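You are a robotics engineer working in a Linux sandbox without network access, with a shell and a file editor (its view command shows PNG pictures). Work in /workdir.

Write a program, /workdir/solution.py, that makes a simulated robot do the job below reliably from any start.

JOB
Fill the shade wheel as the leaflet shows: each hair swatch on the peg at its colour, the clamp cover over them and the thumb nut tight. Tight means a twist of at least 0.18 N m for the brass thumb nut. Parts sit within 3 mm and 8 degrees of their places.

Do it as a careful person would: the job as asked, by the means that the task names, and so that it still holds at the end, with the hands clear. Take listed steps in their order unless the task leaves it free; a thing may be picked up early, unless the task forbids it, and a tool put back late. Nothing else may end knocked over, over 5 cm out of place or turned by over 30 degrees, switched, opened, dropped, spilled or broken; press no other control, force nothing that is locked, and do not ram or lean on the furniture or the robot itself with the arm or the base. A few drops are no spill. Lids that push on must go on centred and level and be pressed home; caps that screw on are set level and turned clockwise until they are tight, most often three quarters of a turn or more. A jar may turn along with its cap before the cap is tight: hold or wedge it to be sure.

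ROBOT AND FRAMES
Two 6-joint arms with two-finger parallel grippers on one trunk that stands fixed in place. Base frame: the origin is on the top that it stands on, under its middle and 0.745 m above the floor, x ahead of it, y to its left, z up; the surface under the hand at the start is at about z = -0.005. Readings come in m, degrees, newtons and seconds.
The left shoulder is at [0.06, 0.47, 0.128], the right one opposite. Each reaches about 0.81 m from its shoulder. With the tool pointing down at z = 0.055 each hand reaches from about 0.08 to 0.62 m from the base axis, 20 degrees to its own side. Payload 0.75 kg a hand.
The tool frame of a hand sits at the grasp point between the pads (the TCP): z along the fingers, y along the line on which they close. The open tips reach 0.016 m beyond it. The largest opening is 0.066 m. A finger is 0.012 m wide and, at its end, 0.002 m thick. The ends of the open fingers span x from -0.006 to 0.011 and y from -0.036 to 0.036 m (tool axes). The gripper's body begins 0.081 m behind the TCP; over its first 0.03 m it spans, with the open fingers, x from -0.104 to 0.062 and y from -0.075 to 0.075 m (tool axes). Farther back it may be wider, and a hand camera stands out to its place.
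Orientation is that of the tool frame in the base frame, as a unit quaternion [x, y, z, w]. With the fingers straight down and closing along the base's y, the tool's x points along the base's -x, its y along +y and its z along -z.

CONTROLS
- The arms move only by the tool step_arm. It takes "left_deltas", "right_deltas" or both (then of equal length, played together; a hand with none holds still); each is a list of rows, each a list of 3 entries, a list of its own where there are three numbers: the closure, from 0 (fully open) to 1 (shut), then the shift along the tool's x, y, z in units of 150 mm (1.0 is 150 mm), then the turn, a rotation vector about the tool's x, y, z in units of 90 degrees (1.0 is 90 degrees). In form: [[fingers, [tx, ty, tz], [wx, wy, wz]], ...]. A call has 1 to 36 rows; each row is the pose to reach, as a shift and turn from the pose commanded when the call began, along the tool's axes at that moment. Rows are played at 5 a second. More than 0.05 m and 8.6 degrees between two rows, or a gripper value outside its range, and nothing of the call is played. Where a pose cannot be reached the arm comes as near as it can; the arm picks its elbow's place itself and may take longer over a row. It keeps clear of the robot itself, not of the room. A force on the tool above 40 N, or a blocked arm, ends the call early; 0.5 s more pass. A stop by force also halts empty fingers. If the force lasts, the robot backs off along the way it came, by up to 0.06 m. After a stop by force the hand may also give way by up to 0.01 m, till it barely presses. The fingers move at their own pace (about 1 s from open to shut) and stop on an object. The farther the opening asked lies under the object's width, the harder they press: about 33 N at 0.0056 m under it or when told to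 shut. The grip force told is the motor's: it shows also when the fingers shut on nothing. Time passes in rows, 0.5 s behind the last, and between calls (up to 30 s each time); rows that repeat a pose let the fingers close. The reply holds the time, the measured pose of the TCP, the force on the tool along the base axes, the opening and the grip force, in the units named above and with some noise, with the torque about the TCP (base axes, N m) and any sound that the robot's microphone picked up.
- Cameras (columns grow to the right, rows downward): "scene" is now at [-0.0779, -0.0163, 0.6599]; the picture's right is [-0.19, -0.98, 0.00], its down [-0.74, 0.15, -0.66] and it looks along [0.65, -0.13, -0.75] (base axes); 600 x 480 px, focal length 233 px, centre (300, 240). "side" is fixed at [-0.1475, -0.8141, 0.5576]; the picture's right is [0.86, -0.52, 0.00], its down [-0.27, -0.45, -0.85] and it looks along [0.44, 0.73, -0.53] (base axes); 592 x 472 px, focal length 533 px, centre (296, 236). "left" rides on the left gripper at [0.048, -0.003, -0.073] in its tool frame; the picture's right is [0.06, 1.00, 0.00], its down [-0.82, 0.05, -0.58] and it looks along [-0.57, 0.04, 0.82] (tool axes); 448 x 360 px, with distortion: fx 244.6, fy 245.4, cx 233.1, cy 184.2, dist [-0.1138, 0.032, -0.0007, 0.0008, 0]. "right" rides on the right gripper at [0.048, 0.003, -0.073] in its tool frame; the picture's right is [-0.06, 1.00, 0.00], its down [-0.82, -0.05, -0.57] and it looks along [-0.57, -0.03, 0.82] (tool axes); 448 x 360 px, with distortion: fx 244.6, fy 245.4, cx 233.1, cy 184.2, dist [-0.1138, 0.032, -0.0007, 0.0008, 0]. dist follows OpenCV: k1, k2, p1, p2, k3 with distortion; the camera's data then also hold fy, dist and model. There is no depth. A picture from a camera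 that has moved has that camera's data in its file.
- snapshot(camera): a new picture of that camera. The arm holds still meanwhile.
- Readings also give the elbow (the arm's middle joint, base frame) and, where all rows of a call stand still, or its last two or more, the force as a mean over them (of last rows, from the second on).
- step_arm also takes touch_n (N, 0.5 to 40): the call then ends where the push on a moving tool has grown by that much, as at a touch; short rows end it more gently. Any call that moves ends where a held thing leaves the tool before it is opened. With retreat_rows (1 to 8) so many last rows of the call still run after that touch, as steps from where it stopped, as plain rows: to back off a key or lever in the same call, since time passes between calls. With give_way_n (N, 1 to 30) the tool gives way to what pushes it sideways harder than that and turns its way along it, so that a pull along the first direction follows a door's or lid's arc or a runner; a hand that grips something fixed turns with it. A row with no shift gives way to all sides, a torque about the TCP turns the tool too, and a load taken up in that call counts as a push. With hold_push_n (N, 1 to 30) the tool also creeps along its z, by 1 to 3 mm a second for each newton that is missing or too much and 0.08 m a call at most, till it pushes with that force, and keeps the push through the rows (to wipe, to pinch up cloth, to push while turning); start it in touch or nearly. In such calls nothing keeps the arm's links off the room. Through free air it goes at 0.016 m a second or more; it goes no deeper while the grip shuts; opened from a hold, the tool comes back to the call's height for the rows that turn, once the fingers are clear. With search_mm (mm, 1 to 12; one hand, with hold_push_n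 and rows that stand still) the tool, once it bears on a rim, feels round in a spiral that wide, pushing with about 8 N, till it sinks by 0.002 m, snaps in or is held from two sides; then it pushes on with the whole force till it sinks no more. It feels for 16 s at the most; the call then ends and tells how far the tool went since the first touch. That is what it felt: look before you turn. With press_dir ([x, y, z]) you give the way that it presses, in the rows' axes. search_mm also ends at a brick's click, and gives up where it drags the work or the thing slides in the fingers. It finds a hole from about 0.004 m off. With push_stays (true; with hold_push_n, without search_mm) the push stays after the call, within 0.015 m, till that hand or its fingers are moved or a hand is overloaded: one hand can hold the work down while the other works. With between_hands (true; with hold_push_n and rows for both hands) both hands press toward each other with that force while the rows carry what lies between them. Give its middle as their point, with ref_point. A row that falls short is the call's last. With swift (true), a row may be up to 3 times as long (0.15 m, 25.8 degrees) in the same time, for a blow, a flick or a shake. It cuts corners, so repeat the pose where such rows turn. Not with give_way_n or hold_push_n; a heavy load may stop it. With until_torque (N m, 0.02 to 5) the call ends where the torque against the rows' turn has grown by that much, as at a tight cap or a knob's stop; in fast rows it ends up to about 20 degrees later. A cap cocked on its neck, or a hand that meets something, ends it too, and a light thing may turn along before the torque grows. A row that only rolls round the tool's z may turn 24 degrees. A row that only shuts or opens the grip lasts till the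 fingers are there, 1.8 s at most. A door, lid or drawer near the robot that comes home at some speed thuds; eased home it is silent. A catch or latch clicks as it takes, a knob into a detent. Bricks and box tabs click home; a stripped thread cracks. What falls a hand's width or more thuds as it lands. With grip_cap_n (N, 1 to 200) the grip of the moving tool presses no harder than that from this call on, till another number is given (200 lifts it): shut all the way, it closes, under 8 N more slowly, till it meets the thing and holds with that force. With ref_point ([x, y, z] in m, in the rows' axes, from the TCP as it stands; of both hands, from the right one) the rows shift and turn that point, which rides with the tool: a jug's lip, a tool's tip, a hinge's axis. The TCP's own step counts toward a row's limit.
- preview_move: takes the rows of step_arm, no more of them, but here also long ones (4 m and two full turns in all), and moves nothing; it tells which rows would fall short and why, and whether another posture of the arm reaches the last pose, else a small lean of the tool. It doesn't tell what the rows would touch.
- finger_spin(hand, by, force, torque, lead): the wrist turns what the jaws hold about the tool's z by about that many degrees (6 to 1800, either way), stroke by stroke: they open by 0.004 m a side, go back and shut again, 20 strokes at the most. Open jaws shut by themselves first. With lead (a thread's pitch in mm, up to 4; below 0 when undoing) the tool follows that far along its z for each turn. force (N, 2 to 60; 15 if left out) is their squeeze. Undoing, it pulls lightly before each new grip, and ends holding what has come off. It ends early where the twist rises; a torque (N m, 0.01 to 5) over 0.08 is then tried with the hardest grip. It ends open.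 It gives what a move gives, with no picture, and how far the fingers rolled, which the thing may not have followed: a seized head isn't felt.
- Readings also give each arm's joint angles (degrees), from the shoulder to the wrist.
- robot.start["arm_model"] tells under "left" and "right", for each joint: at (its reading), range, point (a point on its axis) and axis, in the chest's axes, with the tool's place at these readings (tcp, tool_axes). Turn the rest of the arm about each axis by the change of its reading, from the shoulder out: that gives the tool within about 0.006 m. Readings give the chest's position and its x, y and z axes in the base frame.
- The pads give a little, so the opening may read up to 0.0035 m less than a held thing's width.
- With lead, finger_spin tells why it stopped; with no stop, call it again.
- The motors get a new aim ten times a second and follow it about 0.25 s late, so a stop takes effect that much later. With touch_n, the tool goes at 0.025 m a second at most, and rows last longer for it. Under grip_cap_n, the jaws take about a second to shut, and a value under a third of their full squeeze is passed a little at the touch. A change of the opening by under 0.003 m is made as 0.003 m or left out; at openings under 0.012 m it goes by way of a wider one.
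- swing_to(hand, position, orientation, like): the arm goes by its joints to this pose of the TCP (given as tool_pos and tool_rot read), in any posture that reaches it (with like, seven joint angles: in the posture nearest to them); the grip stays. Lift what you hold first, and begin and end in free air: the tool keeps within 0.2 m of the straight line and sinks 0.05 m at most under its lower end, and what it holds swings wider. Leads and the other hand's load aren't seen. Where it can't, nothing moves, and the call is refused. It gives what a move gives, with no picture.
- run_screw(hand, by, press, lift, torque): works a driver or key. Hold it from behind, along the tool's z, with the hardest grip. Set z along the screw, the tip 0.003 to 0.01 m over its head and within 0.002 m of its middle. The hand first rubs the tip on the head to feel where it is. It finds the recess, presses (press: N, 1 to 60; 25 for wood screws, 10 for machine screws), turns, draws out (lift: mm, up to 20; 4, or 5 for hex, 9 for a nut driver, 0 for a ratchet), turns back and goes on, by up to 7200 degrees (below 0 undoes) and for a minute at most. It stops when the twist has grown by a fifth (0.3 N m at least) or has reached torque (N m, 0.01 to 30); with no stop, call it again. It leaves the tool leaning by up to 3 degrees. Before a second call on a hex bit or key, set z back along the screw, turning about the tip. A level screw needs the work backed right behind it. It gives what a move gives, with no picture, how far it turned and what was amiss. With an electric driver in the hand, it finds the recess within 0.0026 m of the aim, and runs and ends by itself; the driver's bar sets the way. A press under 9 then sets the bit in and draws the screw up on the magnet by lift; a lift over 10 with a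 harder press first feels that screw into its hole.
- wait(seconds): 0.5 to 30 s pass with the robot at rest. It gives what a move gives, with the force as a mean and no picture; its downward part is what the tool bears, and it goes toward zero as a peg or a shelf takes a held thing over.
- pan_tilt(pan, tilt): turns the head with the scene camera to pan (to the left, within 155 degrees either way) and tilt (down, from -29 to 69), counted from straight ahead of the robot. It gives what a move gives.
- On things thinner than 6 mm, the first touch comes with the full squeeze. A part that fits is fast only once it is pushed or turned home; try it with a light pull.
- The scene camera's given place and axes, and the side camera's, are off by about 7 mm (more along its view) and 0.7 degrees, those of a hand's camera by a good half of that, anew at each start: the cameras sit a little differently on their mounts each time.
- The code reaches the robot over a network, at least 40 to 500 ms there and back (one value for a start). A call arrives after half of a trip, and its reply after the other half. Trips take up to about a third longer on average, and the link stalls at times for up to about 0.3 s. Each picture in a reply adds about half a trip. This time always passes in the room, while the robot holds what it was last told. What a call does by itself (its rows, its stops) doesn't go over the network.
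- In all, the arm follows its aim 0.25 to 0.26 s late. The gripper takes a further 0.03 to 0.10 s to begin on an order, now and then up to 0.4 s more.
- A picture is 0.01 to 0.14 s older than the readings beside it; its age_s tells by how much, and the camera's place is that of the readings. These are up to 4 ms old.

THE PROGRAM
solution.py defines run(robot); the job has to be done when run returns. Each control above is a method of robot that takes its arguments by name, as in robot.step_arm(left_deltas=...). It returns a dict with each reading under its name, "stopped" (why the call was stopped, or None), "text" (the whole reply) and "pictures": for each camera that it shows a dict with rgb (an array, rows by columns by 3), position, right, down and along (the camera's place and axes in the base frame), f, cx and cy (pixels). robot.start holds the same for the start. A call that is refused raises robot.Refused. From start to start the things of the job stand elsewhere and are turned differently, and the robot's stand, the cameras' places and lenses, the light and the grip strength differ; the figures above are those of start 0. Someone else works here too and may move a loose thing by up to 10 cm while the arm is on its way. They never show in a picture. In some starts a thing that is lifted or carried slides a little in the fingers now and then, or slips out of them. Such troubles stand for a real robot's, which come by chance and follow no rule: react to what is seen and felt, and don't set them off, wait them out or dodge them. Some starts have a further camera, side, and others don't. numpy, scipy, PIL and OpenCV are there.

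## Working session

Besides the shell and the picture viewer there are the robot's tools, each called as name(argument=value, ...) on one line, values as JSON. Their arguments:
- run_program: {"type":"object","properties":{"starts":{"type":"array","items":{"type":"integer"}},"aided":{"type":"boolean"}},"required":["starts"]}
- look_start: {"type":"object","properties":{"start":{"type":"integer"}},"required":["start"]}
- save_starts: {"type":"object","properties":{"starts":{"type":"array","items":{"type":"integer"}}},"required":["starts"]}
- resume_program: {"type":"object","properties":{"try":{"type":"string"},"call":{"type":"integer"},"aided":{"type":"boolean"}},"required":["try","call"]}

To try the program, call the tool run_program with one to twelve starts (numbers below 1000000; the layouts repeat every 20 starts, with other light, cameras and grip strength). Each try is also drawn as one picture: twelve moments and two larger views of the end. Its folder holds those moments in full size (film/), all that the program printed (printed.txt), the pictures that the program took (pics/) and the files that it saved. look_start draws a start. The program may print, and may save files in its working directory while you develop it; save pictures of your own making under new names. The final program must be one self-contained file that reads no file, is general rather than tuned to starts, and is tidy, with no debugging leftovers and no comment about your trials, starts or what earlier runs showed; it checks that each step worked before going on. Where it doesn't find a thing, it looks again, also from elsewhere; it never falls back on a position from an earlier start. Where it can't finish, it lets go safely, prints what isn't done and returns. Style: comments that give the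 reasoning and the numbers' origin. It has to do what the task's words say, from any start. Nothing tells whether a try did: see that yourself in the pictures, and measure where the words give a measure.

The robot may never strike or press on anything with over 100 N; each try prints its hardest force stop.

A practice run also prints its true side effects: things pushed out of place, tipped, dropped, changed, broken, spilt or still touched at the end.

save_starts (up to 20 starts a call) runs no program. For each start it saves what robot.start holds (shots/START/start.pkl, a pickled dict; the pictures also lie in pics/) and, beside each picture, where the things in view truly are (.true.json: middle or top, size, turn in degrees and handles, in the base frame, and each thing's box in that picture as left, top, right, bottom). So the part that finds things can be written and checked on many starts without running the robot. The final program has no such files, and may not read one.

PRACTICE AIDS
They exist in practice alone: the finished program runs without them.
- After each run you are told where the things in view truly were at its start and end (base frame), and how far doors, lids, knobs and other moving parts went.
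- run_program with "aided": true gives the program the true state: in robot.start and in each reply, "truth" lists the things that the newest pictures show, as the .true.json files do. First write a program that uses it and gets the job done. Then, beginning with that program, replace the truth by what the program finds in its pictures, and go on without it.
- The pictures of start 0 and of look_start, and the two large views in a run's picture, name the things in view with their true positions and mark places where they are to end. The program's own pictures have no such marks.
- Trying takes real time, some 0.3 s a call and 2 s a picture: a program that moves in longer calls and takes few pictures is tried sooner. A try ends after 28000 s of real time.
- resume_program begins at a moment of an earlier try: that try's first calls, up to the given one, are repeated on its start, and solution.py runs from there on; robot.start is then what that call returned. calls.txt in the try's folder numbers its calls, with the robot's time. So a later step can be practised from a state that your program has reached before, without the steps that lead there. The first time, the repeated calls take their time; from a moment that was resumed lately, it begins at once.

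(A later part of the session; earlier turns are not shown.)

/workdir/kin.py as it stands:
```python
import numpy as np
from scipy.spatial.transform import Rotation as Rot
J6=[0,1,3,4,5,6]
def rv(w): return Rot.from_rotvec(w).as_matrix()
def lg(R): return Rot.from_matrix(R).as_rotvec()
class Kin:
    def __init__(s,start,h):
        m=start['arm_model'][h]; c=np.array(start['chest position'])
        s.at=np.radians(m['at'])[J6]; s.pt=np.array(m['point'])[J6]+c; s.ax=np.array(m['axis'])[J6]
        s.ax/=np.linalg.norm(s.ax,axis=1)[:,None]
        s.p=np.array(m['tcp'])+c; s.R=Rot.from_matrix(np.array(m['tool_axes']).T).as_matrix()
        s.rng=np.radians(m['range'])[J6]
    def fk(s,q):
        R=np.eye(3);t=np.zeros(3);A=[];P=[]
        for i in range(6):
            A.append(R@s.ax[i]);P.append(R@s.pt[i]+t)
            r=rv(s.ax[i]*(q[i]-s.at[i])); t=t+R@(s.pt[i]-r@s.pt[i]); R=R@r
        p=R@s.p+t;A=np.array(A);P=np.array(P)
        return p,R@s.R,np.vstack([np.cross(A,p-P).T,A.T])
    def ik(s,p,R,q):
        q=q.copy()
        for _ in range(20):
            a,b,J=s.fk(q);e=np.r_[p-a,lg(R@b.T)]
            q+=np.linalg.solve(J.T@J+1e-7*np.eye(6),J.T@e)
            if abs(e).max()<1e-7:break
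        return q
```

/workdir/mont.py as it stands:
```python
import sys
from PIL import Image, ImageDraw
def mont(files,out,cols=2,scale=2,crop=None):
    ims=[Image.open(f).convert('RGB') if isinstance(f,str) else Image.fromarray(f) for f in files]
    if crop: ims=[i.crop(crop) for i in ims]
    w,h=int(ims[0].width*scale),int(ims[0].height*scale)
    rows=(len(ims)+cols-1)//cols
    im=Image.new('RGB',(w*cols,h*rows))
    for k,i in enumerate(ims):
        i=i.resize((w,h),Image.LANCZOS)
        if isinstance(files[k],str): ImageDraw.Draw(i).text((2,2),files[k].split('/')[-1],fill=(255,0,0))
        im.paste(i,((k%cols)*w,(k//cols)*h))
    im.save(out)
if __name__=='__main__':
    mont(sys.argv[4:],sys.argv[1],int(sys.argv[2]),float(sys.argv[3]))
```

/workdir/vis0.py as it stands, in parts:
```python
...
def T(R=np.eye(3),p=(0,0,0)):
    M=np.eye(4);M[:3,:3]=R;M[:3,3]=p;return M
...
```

View /workdir/v/a.png

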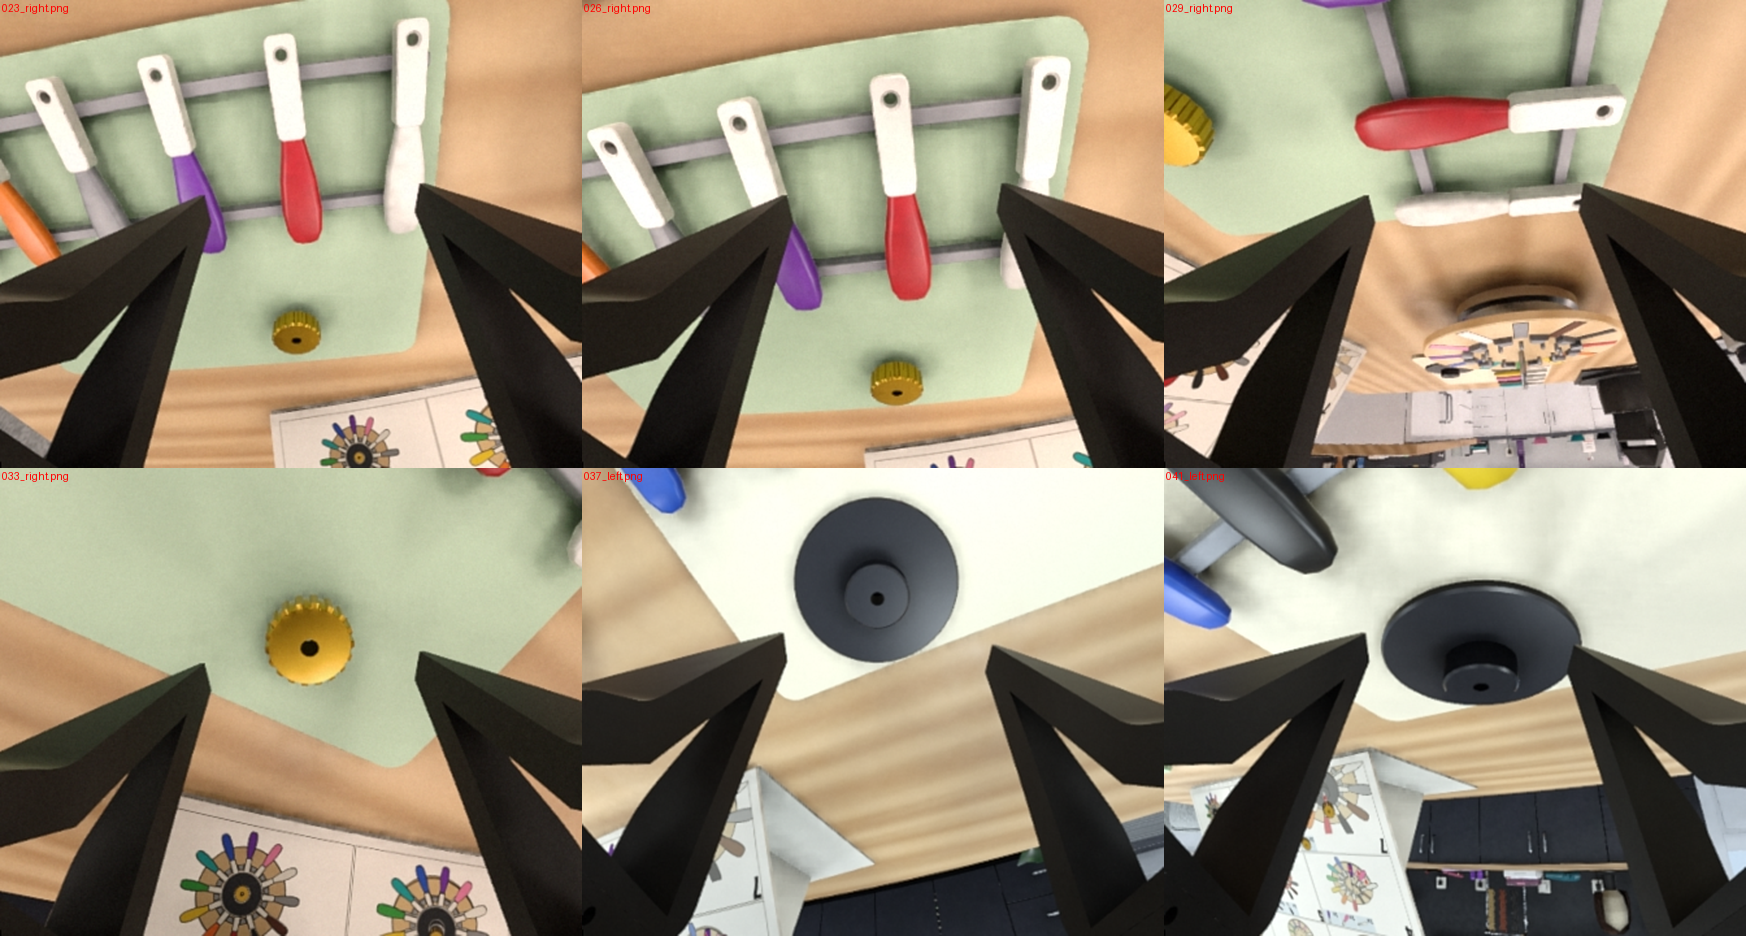

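```bash
cd /workdir && d=$(ls -d runs/003*)/pics; python3 mont.py v/a.png 3 1.3 $d/005_right.png $d/008_right.png $d/010_right.png $d/014_right.png $d/017_right.png $d/047_right.png; python3 mont.py v/b.png 2 1.5 shots/0/pics/000_side.png shots/11/pics/000_scene.png
```

```text
(no output)
```

View /workdir/v/a.png

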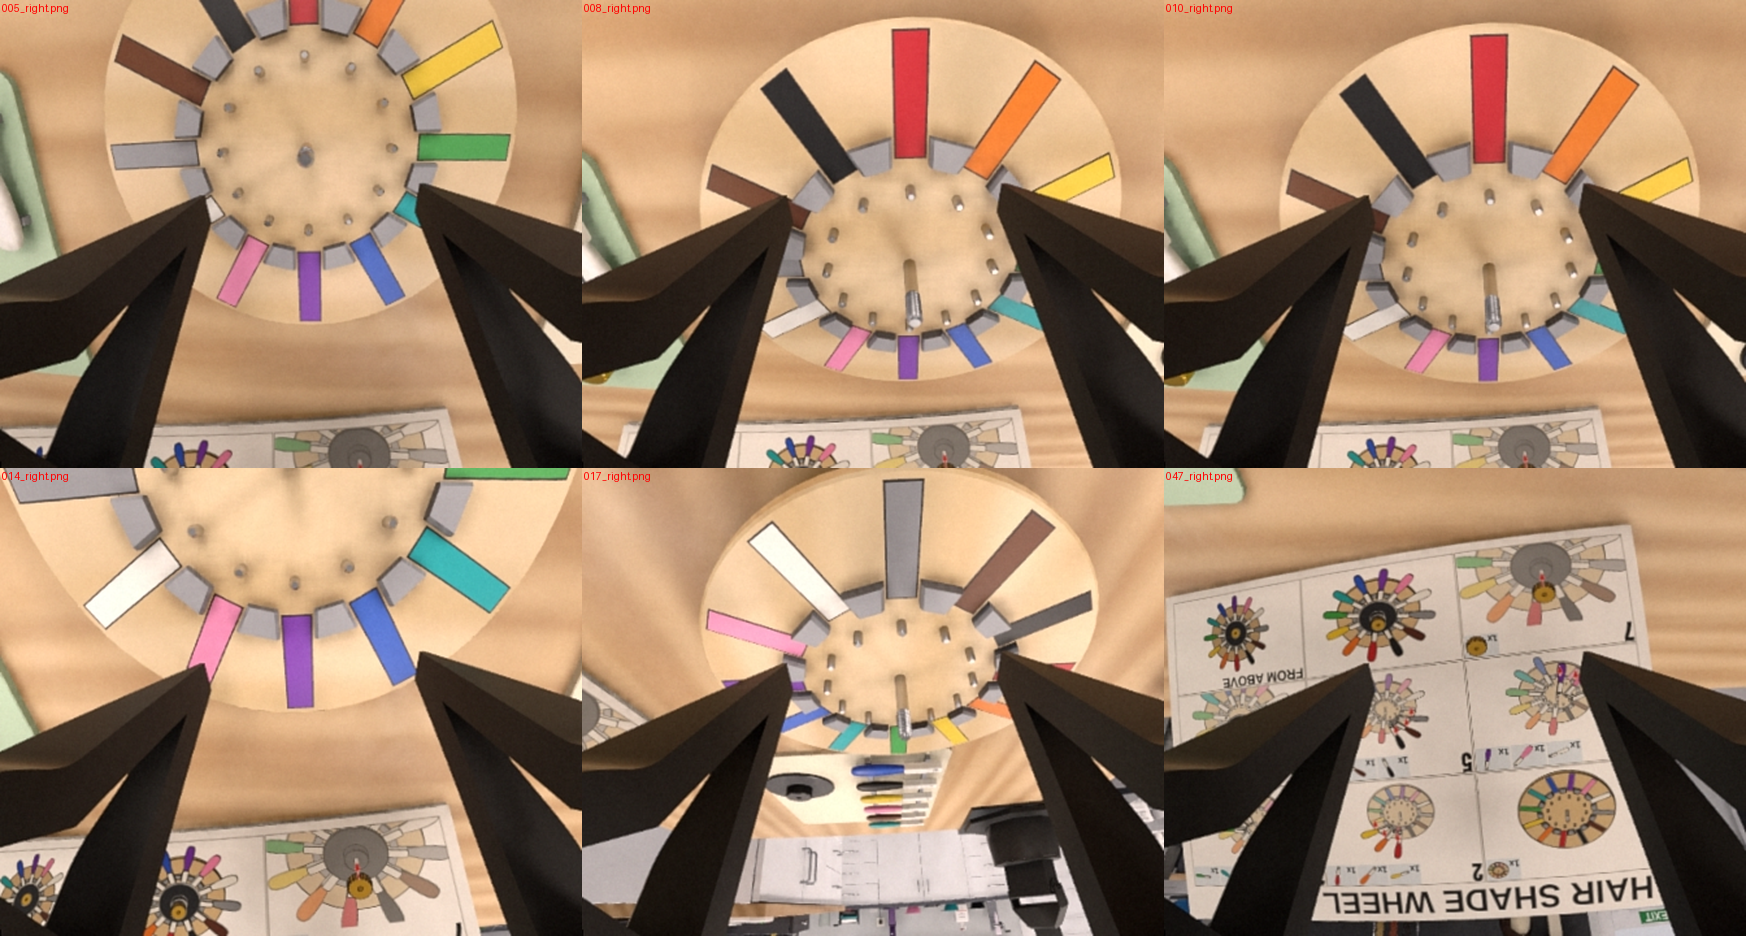

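View /workdir/v/b.png

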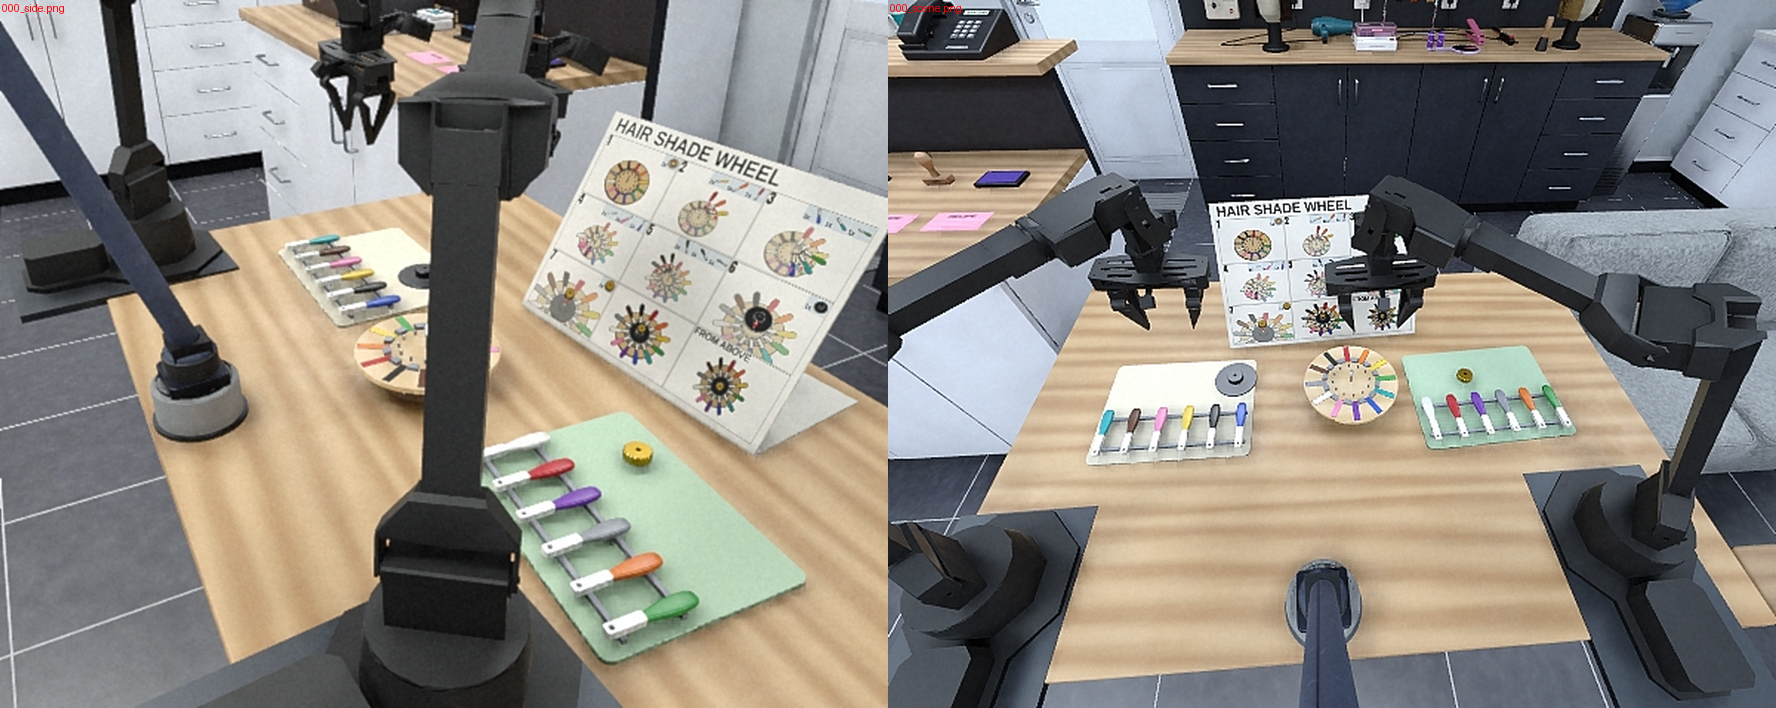

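```bash
cd /workdir && python3 -c "
import pickle
s=pickle.load(open('shots/0/start.pkl','rb'))
print(list(s))
for h in ('left','right'):
    for k,v in s['arm_model'][h].items(): print(h,k,v)
print({k:v for k,v in s['pictures']['right'].items() if k!='rgb'})
print({k:v for k,v in s['pictures']['scene'].items() if k!='rgb'})
from kin import *
np.set_printoptions(precision=4,suppress=True)
for n in (0,5,11):
  s=pickle.load(open(f'shots/{n}/start.pkl','rb'))
  print(s['chest position'],s['chest axes'])
  for h in ('left','right'):
    K=Kin(s,h);p,R,J=K.fk(np.zeros(6));print(h,p,R.ravel(),'\n',J[3:].T.ravel())
"; cat an4.py
```

```text
['stopped', 'text', 'time_s', 'left_tool_pos', 'left_tool_rot', 'left_contact_force', 'left_ft_torque', 'left_opening', 'left_finger_force', 'left_joint angles', 'left_elbow', 'right_tool_pos', 'right_tool_rot', 'right_contact_force', 'right_ft_torque', 'right_opening', 'right_finger_force', 'right_joint angles', 'right_elbow', 'chest position', 'chest axes', 'head pan, tilt', 'pictures', 'arm_model']
left at [49.8, 5.13, 0.0, 79.11, -0.02, 96.43, 49.78]
left range [[-175.0, 175.0], [-104.0, 70.0], [0.0, 0.0], [2.0, 178.0], [-175.0, 175.0], [-105.0, 126.0], [-175.0, 175.0]]
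left point [[0.06, 0.47, -0.048], [0.06, 0.47, 0.0], [0.06, 0.47, 0.0], [0.1156, 0.4042, 0.2935], [0.2441, 0.2522, 0.3136], [0.3083, 0.1762, 0.3236], [0.3075, 0.1772, 0.2189]]
left axis [[0.0, 0.0, -1.0], [0.7638, 0.6455, 0.0], [0.0, 0.0, 0.0], [0.7638, 0.6455, 0.0], [-0.6423, 0.7599, -0.1003], [0.7637, 0.6455, 0.0004], [0.0074, -0.0093, 0.9999]]
left slides [False, False, False, False, False, False, False]
left tcp [0.3069, 0.1781, 0.1239]
left tool_axes [[-1.0, -0.0005, 0.0066], [-0.0005, 1.0, 0.0093], [-0.0066, 0.0093, -0.9999]]
right at [51.45, 16.8, 0.0, 58.63, 0.04, 105.42, 51.26]
right range [[-175.0, 175.0], [-104.0, 70.0], [0.0, 0.0], [2.0, 178.0], [-175.0, 175.0], [-105.0, 126.0], [-175.0, 175.0]]
right point [[0.06, -0.47, -0.048], [0.06, -0.47, 0.0], [0.06, -0.47, 0.0], [0.1496, -0.3576, 0.27], [0.2702, -0.2062, 0.3203], [0.3305, -0.1305, 0.3455], [0.3295, -0.1317, 0.2408]]
right axis [[0.0, 0.0, 1.0], [-0.782, 0.6232, 0.0], [0.0, 0.0, 0.0], [-0.782, 0.6232, 0.0], [0.6032, 0.7569, 0.2516], [-0.7822, 0.6231, 0.0007], [-0.0098, -0.0112, -0.9999]]
right slides [False, False, False, False, False, False, False]
right tcp [0.3286, -0.1328, 0.1458]
right tool_axes [[-1.0, -0.0027, 0.009], [-0.0028, 0.9999, -0.0112], [-0.009, -0.0112, -0.9999]]
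{'position': array([ 0.2813, -0.1289,  0.3469]), 'right': array([ 0.0575,  0.9983, -0.0119]), 'down': array([ 0.8218, -0.0406,  0.5683]), 'along': array([ 0.5669, -0.0425, -0.8227]), 'f': 244.6, 'cx': 233.1, 'cy': 184.2, 'fy': 245.4, 'dist': array([-0.1138,  0.032 , -0.0007,  0.0008,  0.    ]), 'model': 'radial', 'age_s': 0.048}
{'position': array([-0.0779, -0.0163,  0.6599]), 'right': array([-0.1946, -0.9809,  0.    ]), 'down': array([-0.7355,  0.1459, -0.6616]), 'along': array([ 0.6489, -0.1288, -0.7499]), 'f': 232.7, 'cx': 300.0, 'cy': 240.0, 'age_s': 0.037}
[0.0001, -0.0001, 0.1282] [[1.0, -0.0001, 0.0], [0.0001, 1.0, 0.0], [0.0, 0.0, 1.0]]
left [0.1196 0.4699 0.928 ] [ 1.      0.0007 -0.0006 -0.0007  1.     -0.      0.0006  0.      1.    ] 
 [ 0.      0.     -1.     -0.      1.      0.     -0.      1.     -0.
 -0.0001 -0.0001 -1.     -0.0001  1.     -0.     -0.0002  0.     -1.    ]
right [ 0.1196 -0.4701  0.9279] [ 1.     -0.0007 -0.0008  0.0007  1.     -0.      0.0008  0.      1.    ] 
 [ 0.  0.  1.  0.  1.  0.  0.  1. -0. -0. -0.  1.  0.  1. -0.  0.  0.  1.]
[-0.0003, -0.0002, 0.1281] [[1.0, 0.0004, 0.0], [-0.0004, 1.0, 0.0], [0.0, 0.0, 1.0]]
left [0.1192 0.4699 0.9277] [ 1.      0.0008 -0.0007 -0.0008  1.      0.0001  0.0007 -0.0001  1.    ] 
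 [ 0.      0.     -1.     -0.      1.      0.     -0.      1.     -0.
 -0.0001 -0.     -1.      0.      1.     -0.     -0.0001 -0.0001 -1.    ]
right [ 0.1192 -0.4702  0.9279] [ 1.     -0.0007 -0.0007  0.0007  1.     -0.      0.0007  0.      1.    ] 
 [ 0.      0.      1.      0.      1.      0.      0.      1.      0.
  0.0001  0.0001  1.      0.0001  1.      0.      0.0002 -0.      1.    ]
[-0.0001, -0.0, 0.1281] [[1.0, 0.0003, 0.0], [-0.0003, 1.0, 0.0], [0.0, 0.0, 1.0]]
left [0.1192 0.47   0.9279] [ 1.      0.0008 -0.0009 -0.0008  1.     -0.0001  0.0009  0.0001  1.    ] 
 [ 0.      0.     -1.      0.0001  1.      0.      0.0001  1.      0.
  0.0001  0.     -1.      0.      1.      0.0001  0.0001  0.0001 -1.    ]
right [ 0.1194 -0.47    0.9279] [ 1.     -0.0008 -0.0007  0.0008  1.     -0.      0.0007  0.      1.    ] 
 [ 0.      0.      1.     -0.      1.      0.     -0.      1.      0.
 -0.0001  0.      1.     -0.0001  1.      0.      0.0001 -0.      1.    ]
import pickle
from vis0 import *
from kin import Kin,J6
from scipy.optimize import least_squares
np.set_printoptions(precision=2,suppress=True,linewidth=200,floatmode='fixed')
pics,Cs=pickle.load(open('wheelviews.pkl','rb'))
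L=pickle.load(open('runs/004_start0/log.pkl','rb'));L3=pickle.load(open('runs/003_start0/log.pkl','rb'))
rs=[e[3] for e in L if e[0]=='snap'][:-8]+[e[3] for e in L3[:6]]
K=Kin(L[0][1],'right')
Xs=[inv(T(Rot.from_quat(r['right_tool_rot']).as_matrix(),r['right_tool_pos']))@p.T for r,p in zip(rs,pics)]
X=T(Rot.from_matrix([x[:3,:3] for x in Xs]).mean().as_matrix(),np.median([x[:3,3] for x in Xs],0))
print(X*1000,np.std([x[:3,3] for x in Xs],0)*1000)
print(np.array([(x[:3,3]-X[:3,3])*1000 for x in Xs])[::4].T)
qs=[]
for r,p in zip(rs,pics):
    M=p.T@inv(X);qs.append(K.ik(M[:3,3],M[:3,:3],np.radians(r['right_joint angles'])[J6]))
idx=list(range(0,49,4))+list(range(49,len(pics)))
def res(x,mode):
    W=T(rz(np.radians(176)+x[3]),np.array([0.273,-0.068,0.035])+x[:3]);o=[]
    for i in idx:
        p,R,J=K.fk(qs[i]+x[4:10]*(mode==0))
        if mode==1: R=rv(x[4:7])@R
        cam=T(R,p)@X@T(rv(x[10:13]),x[13:16])
        C=Cs[i].copy();C[:3,3]*=1+x[16];E=cam@C
        o.append(np.r_[(E[:3,3]-W[:3,3])*1000,np.degrees(lg(E[:3,:3]@W[:3,:3].T))*4])
    return np.r_[np.ravel(o),x[:2]*3000,x[2]*300,x[3]*200,x[4:10]*10]
for mode in(0,1):
    s=least_squares(res,np.zeros(17),args=(mode,));x=s.x
    r=s.fun[:len(idx)*6].reshape(-1,6)
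    print('W',x[:3]*1000,np.degrees(x[3]),'dq',np.degrees(x[4:10]),'mount',np.degrees(X[:3,:3]@x[10:13]),X[:3,:3]@x[13:16]*1000,'scale',x[16]);print(r.std(0))
print(r[13:].T)
```

```bash
cd /workdir && d=$(ls -d runs/004*)/pics; ls $d/*.png | tail -9; python3 mont.py v/a.png 2 2 $(ls $d/*right.png | tail -5 | sed -n '1p;3p;4p;5p')
```

```text
runs/004_start0/pics/184_right.png
runs/004_start0/pics/187_right.png
runs/004_start0/pics/190_right.png
runs/004_start0/pics/192_right.png
runs/004_start0/pics/194_right.png
runs/004_start0/pics/196_right.png
runs/004_start0/pics/198_right.png
runs/004_start0/pics/201_right.png
runs/004_start0/pics/203_right.png
```

View /workdir/v/a.png

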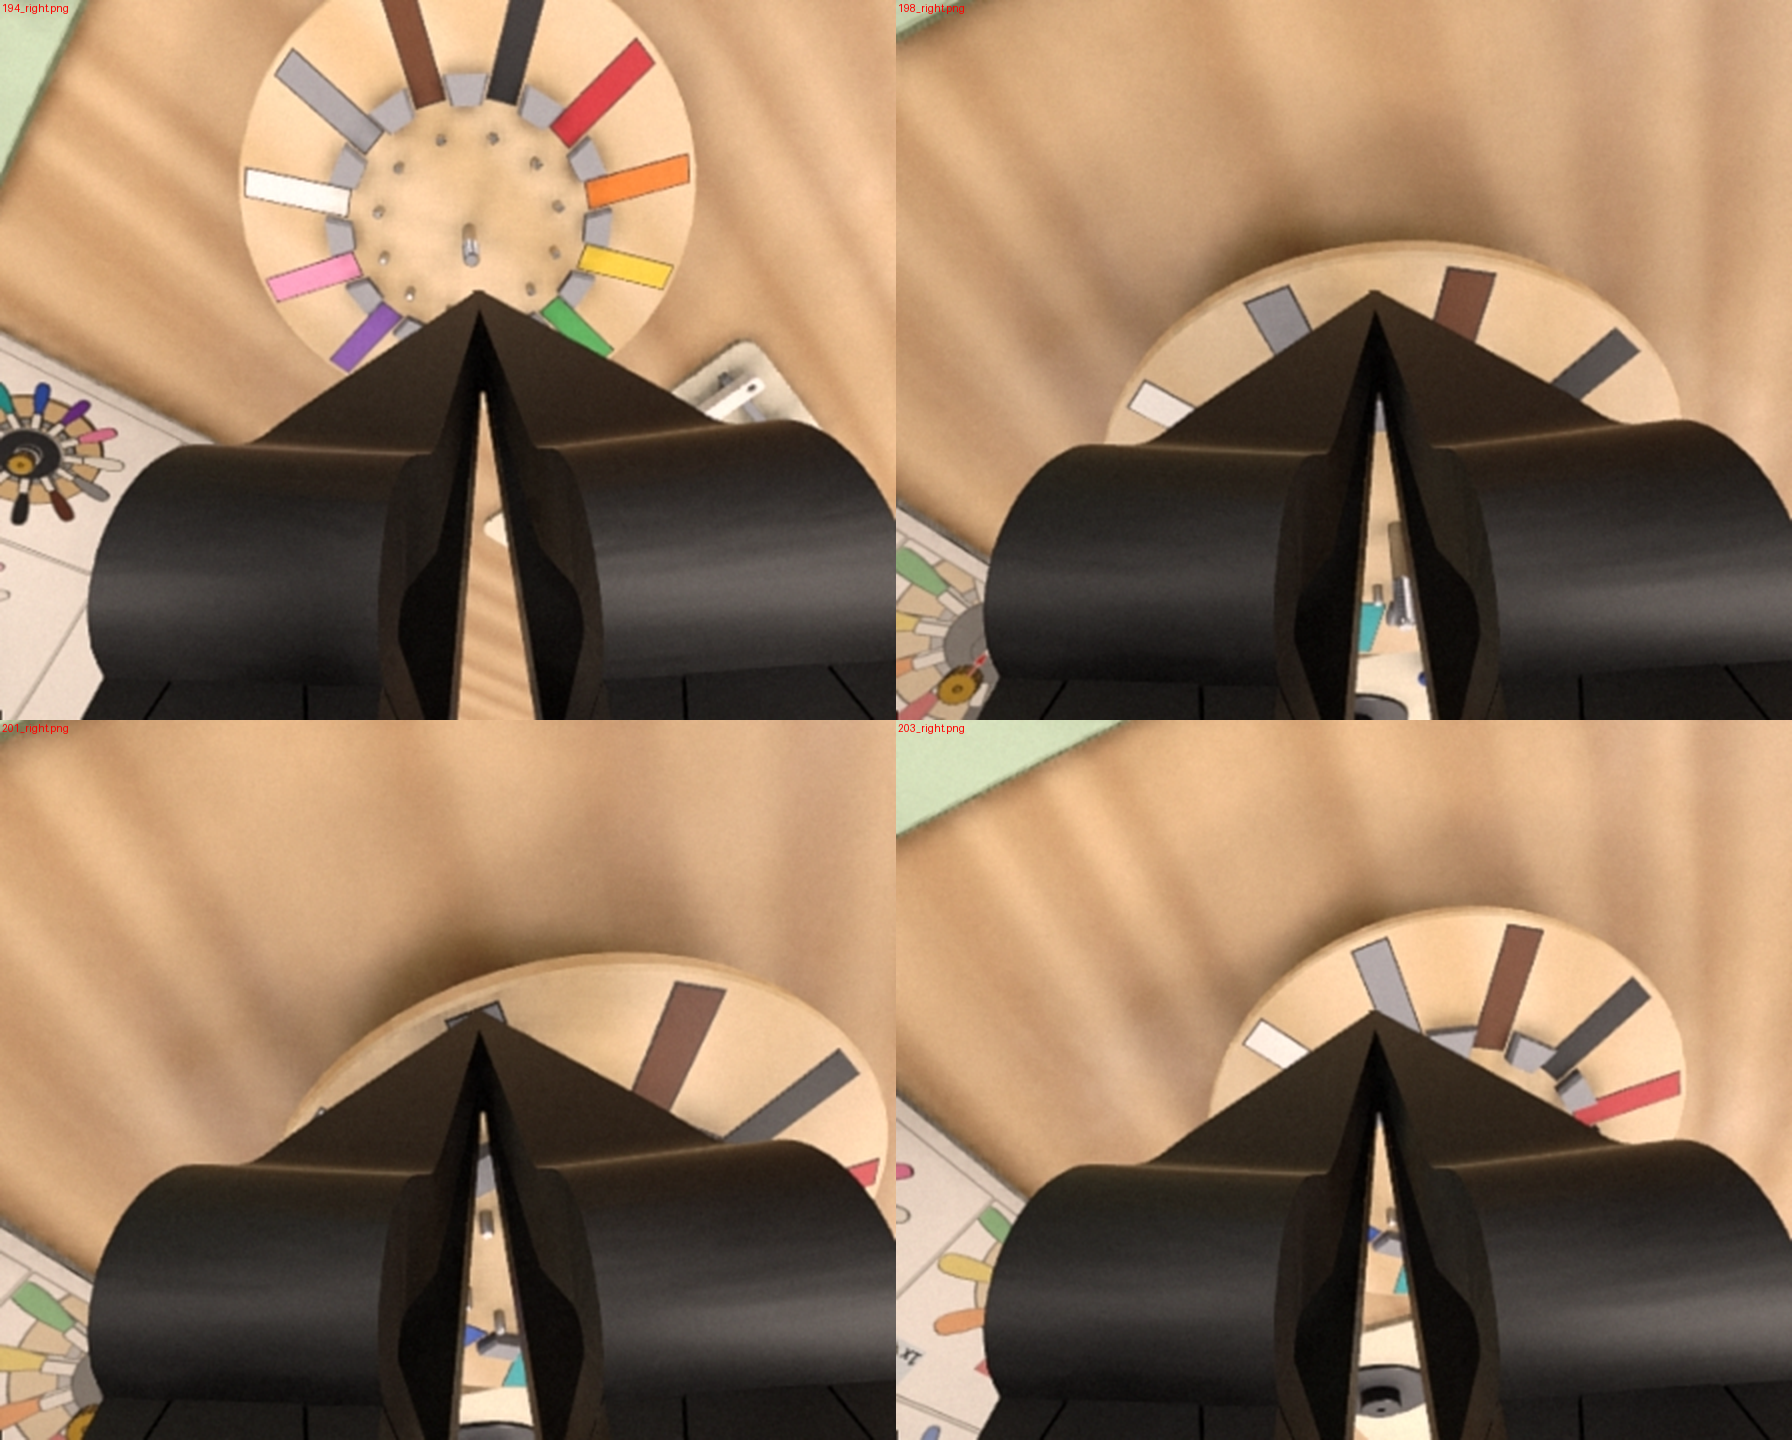

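```bash
cd /workdir && python3 an4.py | head -14; d=$(ls -d runs/004*)/pics; python3 -c "
from mont import mont
d='$d/'
mont([d+f for f in ('184_right.png','187_right.png','190_right.png','192_right.png','194_right.png','181_right.png')],'v/a.png',3,2.6,(120,120,350,280))
import pickle
L=pickle.load(open('runs/004_start0/log.pkl','rb'))
print([e[3]['right_opening'] for e in L if e[0]=='snap'][-12:])
"
```

```text
[[ -60.38 -816.60 -574.04   48.06]
 [ 998.18  -49.42  -34.69    3.24]
 [  -0.04 -575.09  818.09  -72.74]
 [   0.00    0.00    0.00 1000.00]] [0.19 0.19 0.27]
[[-0.41 -0.48  0.00  0.03 -0.15  0.05  0.02 -0.05  0.04 -0.01 -0.10 -0.17 -0.09  0.04  0.25 -0.35  0.23  0.18 -0.15  0.39 -0.04]
 [ 0.29  0.04 -0.08 -0.18  0.40 -0.04 -0.18 -0.14  0.05  0.17  0.15 -0.20  0.27  0.02 -0.30  0.36  0.25 -0.06  0.04 -0.12  0.26]
 [ 1.32 -0.02 -0.17 -0.01  0.08 -0.12 -0.04  0.23 -0.05  0.12  0.00 -0.05  0.03  0.06  0.14  0.11 -0.13  0.14 -0.28  1.12  0.54]]
W [-0.02  0.06  3.22] -0.27164666349753613 dq [-1.17 -0.07 -0.10  2.32  0.90  0.00] mount [ 0.22 -0.32  0.95] [ 3.79 -1.84  2.29] scale -0.009619613930137385
[0.19 0.18 0.18 0.29 0.23 0.12]
W [-0.31  2.26  0.54] 0.013872369643470052 dq [ 0.45  2.34 -1.92  0.00  0.00 -0.00] mount [ 0.22 -0.29  0.29] [ 3.94 -2.38  3.09] scale -0.008976816640022285
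[0.44 0.57 0.93 0.49 0.40 0.77]
[[-0.26 -0.34 -0.39  0.11  0.03  0.48 -0.15  0.61  0.69  0.27 -0.32  0.56  0.42  0.28  0.61  0.27  0.11  0.39 -0.41  0.56  0.87  0.43  0.16  0.15 -0.38  0.25 -0.88 -0.63 -0.20 -0.36 -0.20 -1.20]
 [ 0.30  0.08  0.77 -0.41  0.79  0.69  1.37  0.43  0.87  0.41 -0.23  0.58  1.53  0.40  1.10  1.35  1.25  0.77  0.37  1.95  1.62  0.59  0.28 -0.07  0.16  0.92  0.05 -0.15  1.07  1.11  0.35 -0.64]
 [-0.73 -0.04 -0.45 -0.30  0.22  0.50  0.40  0.79  0.42  0.35 -0.83  0.35  1.51  0.68  1.33  1.17  0.81  0.52 -0.77  2.72  2.43 -0.12 -0.10 -0.09 -0.83  0.52 -2.27 -0.97  0.61  0.74  0.87 -0.37]Traceback (most recent call last):
  File "<string>", line 4, in <module>
    mont([d+f for f in ('184_right.png','187_right.png','190_right.png','192_right.png','194_right.png','181_right.png')],'v/a.png',3,2.6,(120,120,350,280))
    ~~~~^^^^^^^^^^^^^^^^^^^^^^^^^^^^^^^^^^^^^^^^^^^^^^^^^^^^^^^^^^^^^^^^^^^^^^^^^^^^^^^^^^^^^^^^^^^^^^^^^^^^^^^^^^^^^^^^^^^^^^^^^^^^^^^^^^^^^^^^^^^^^^^^^^^^
  File "/workdir/mont.py", line 4, in mont
    ims=[Image.open(f).convert('RGB') if isinstance(f,str) else Image.fromarray(f) for f in files]
         ~~~~~~~~~~^^^
    fp = builtins.open(filename, "rb")
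FileNotFoundError: [Errno 2] No such file or directory: 'runs/004_start0/pics/181_right.png'
```

View /workdir/v/a.png

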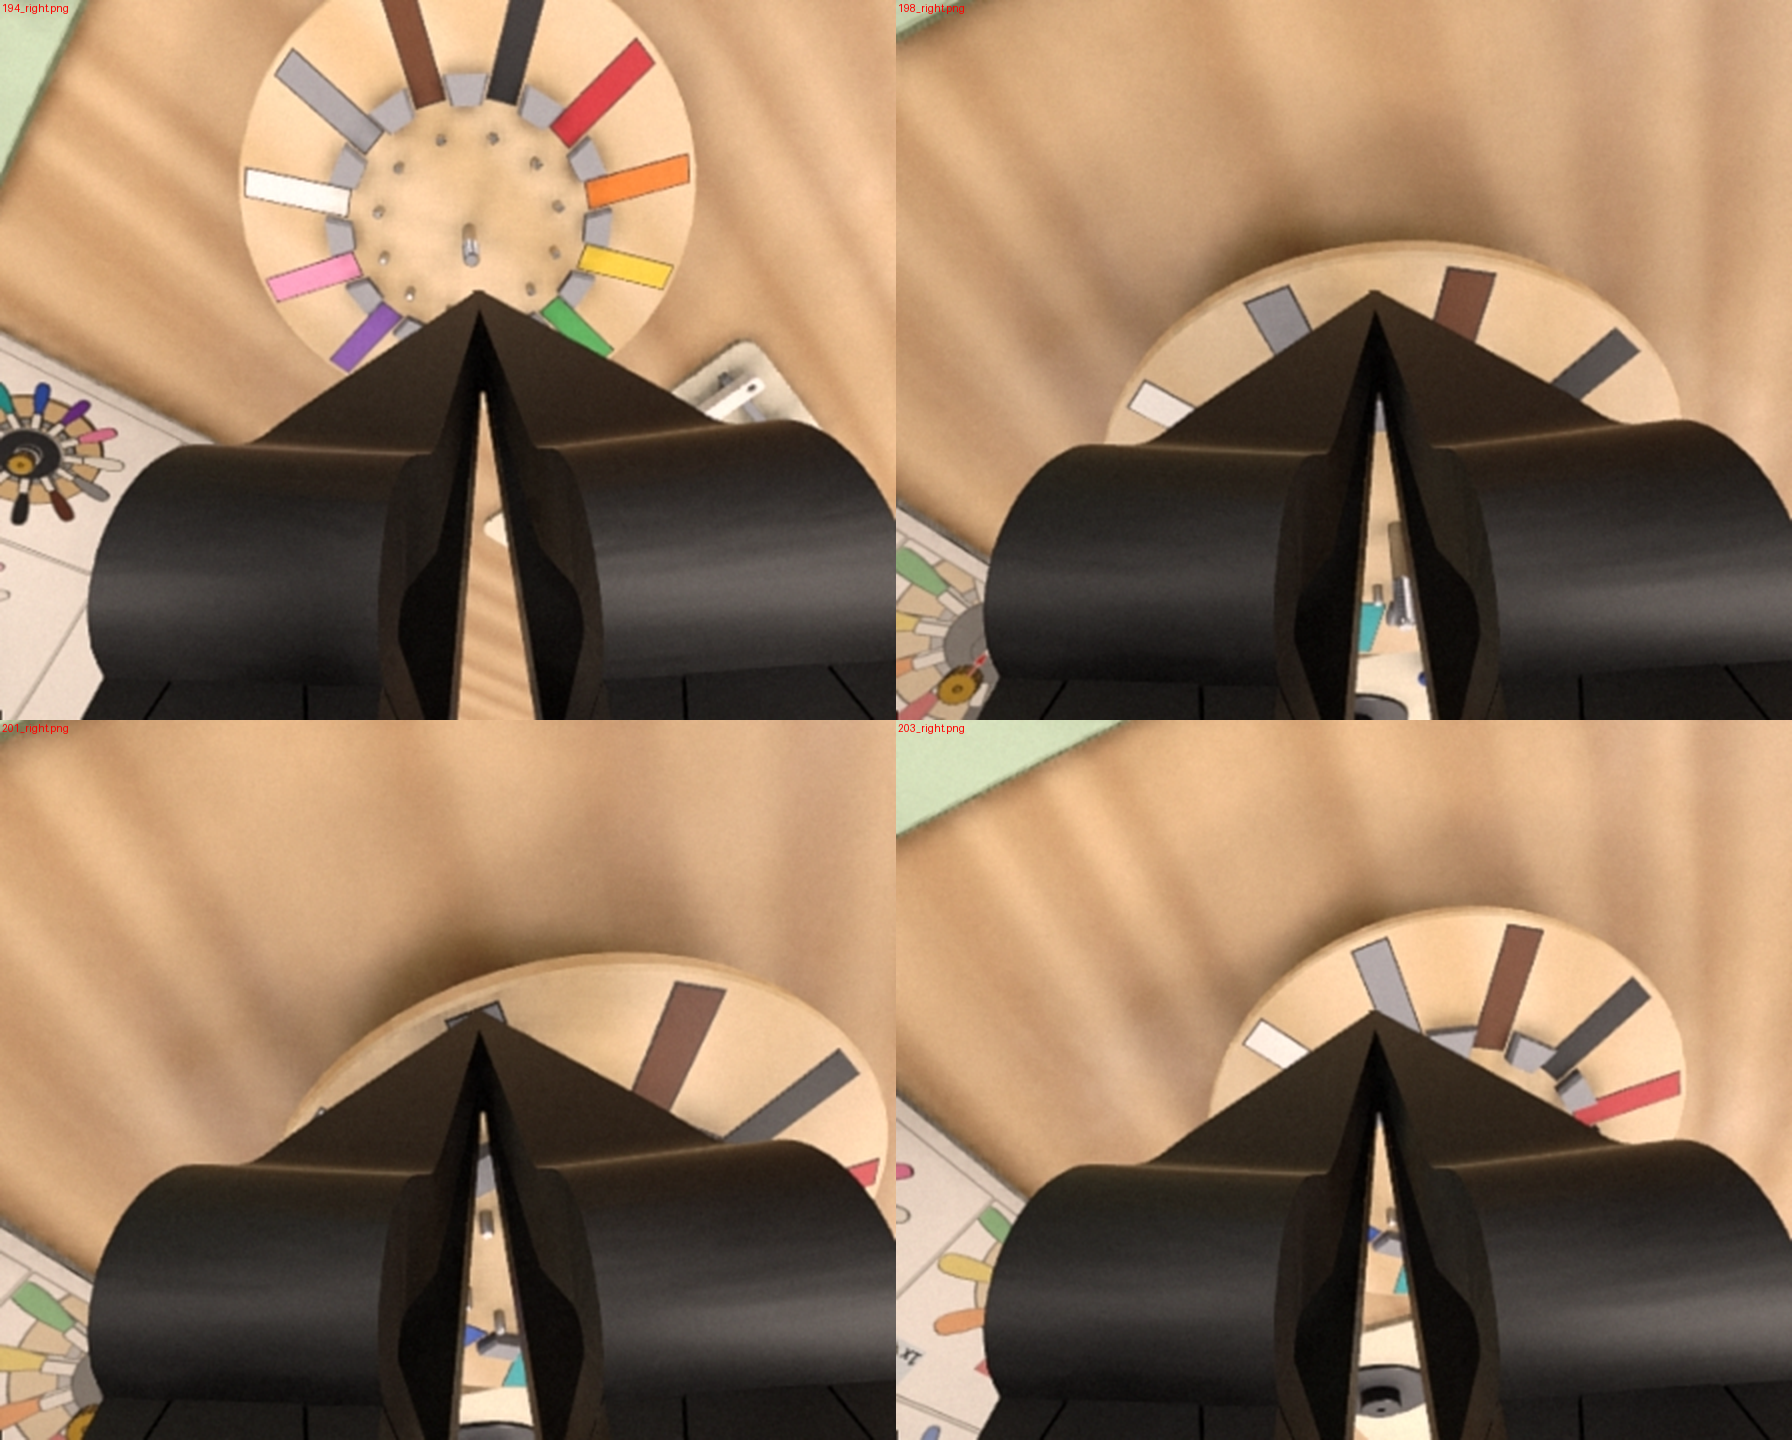

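```bash
cd /workdir && d=$(ls -d runs/004*)/pics; python3 -c "
from mont import mont
d='$d/'
mont([d+f for f in ('184_right.png','187_right.png','190_right.png','192_right.png')],'v/a.png',2,1.5)
import pickle
L=pickle.load(open('runs/004_start0/log.pkl','rb'))
print([e[3]['right_opening'] for e in L if e[0]=='snap'][-9:])
"
```

```text
[0.066, 0.046, 0.026, 0.013, 0.0, 0.0, 0.0, 0.0, 0.0]
```

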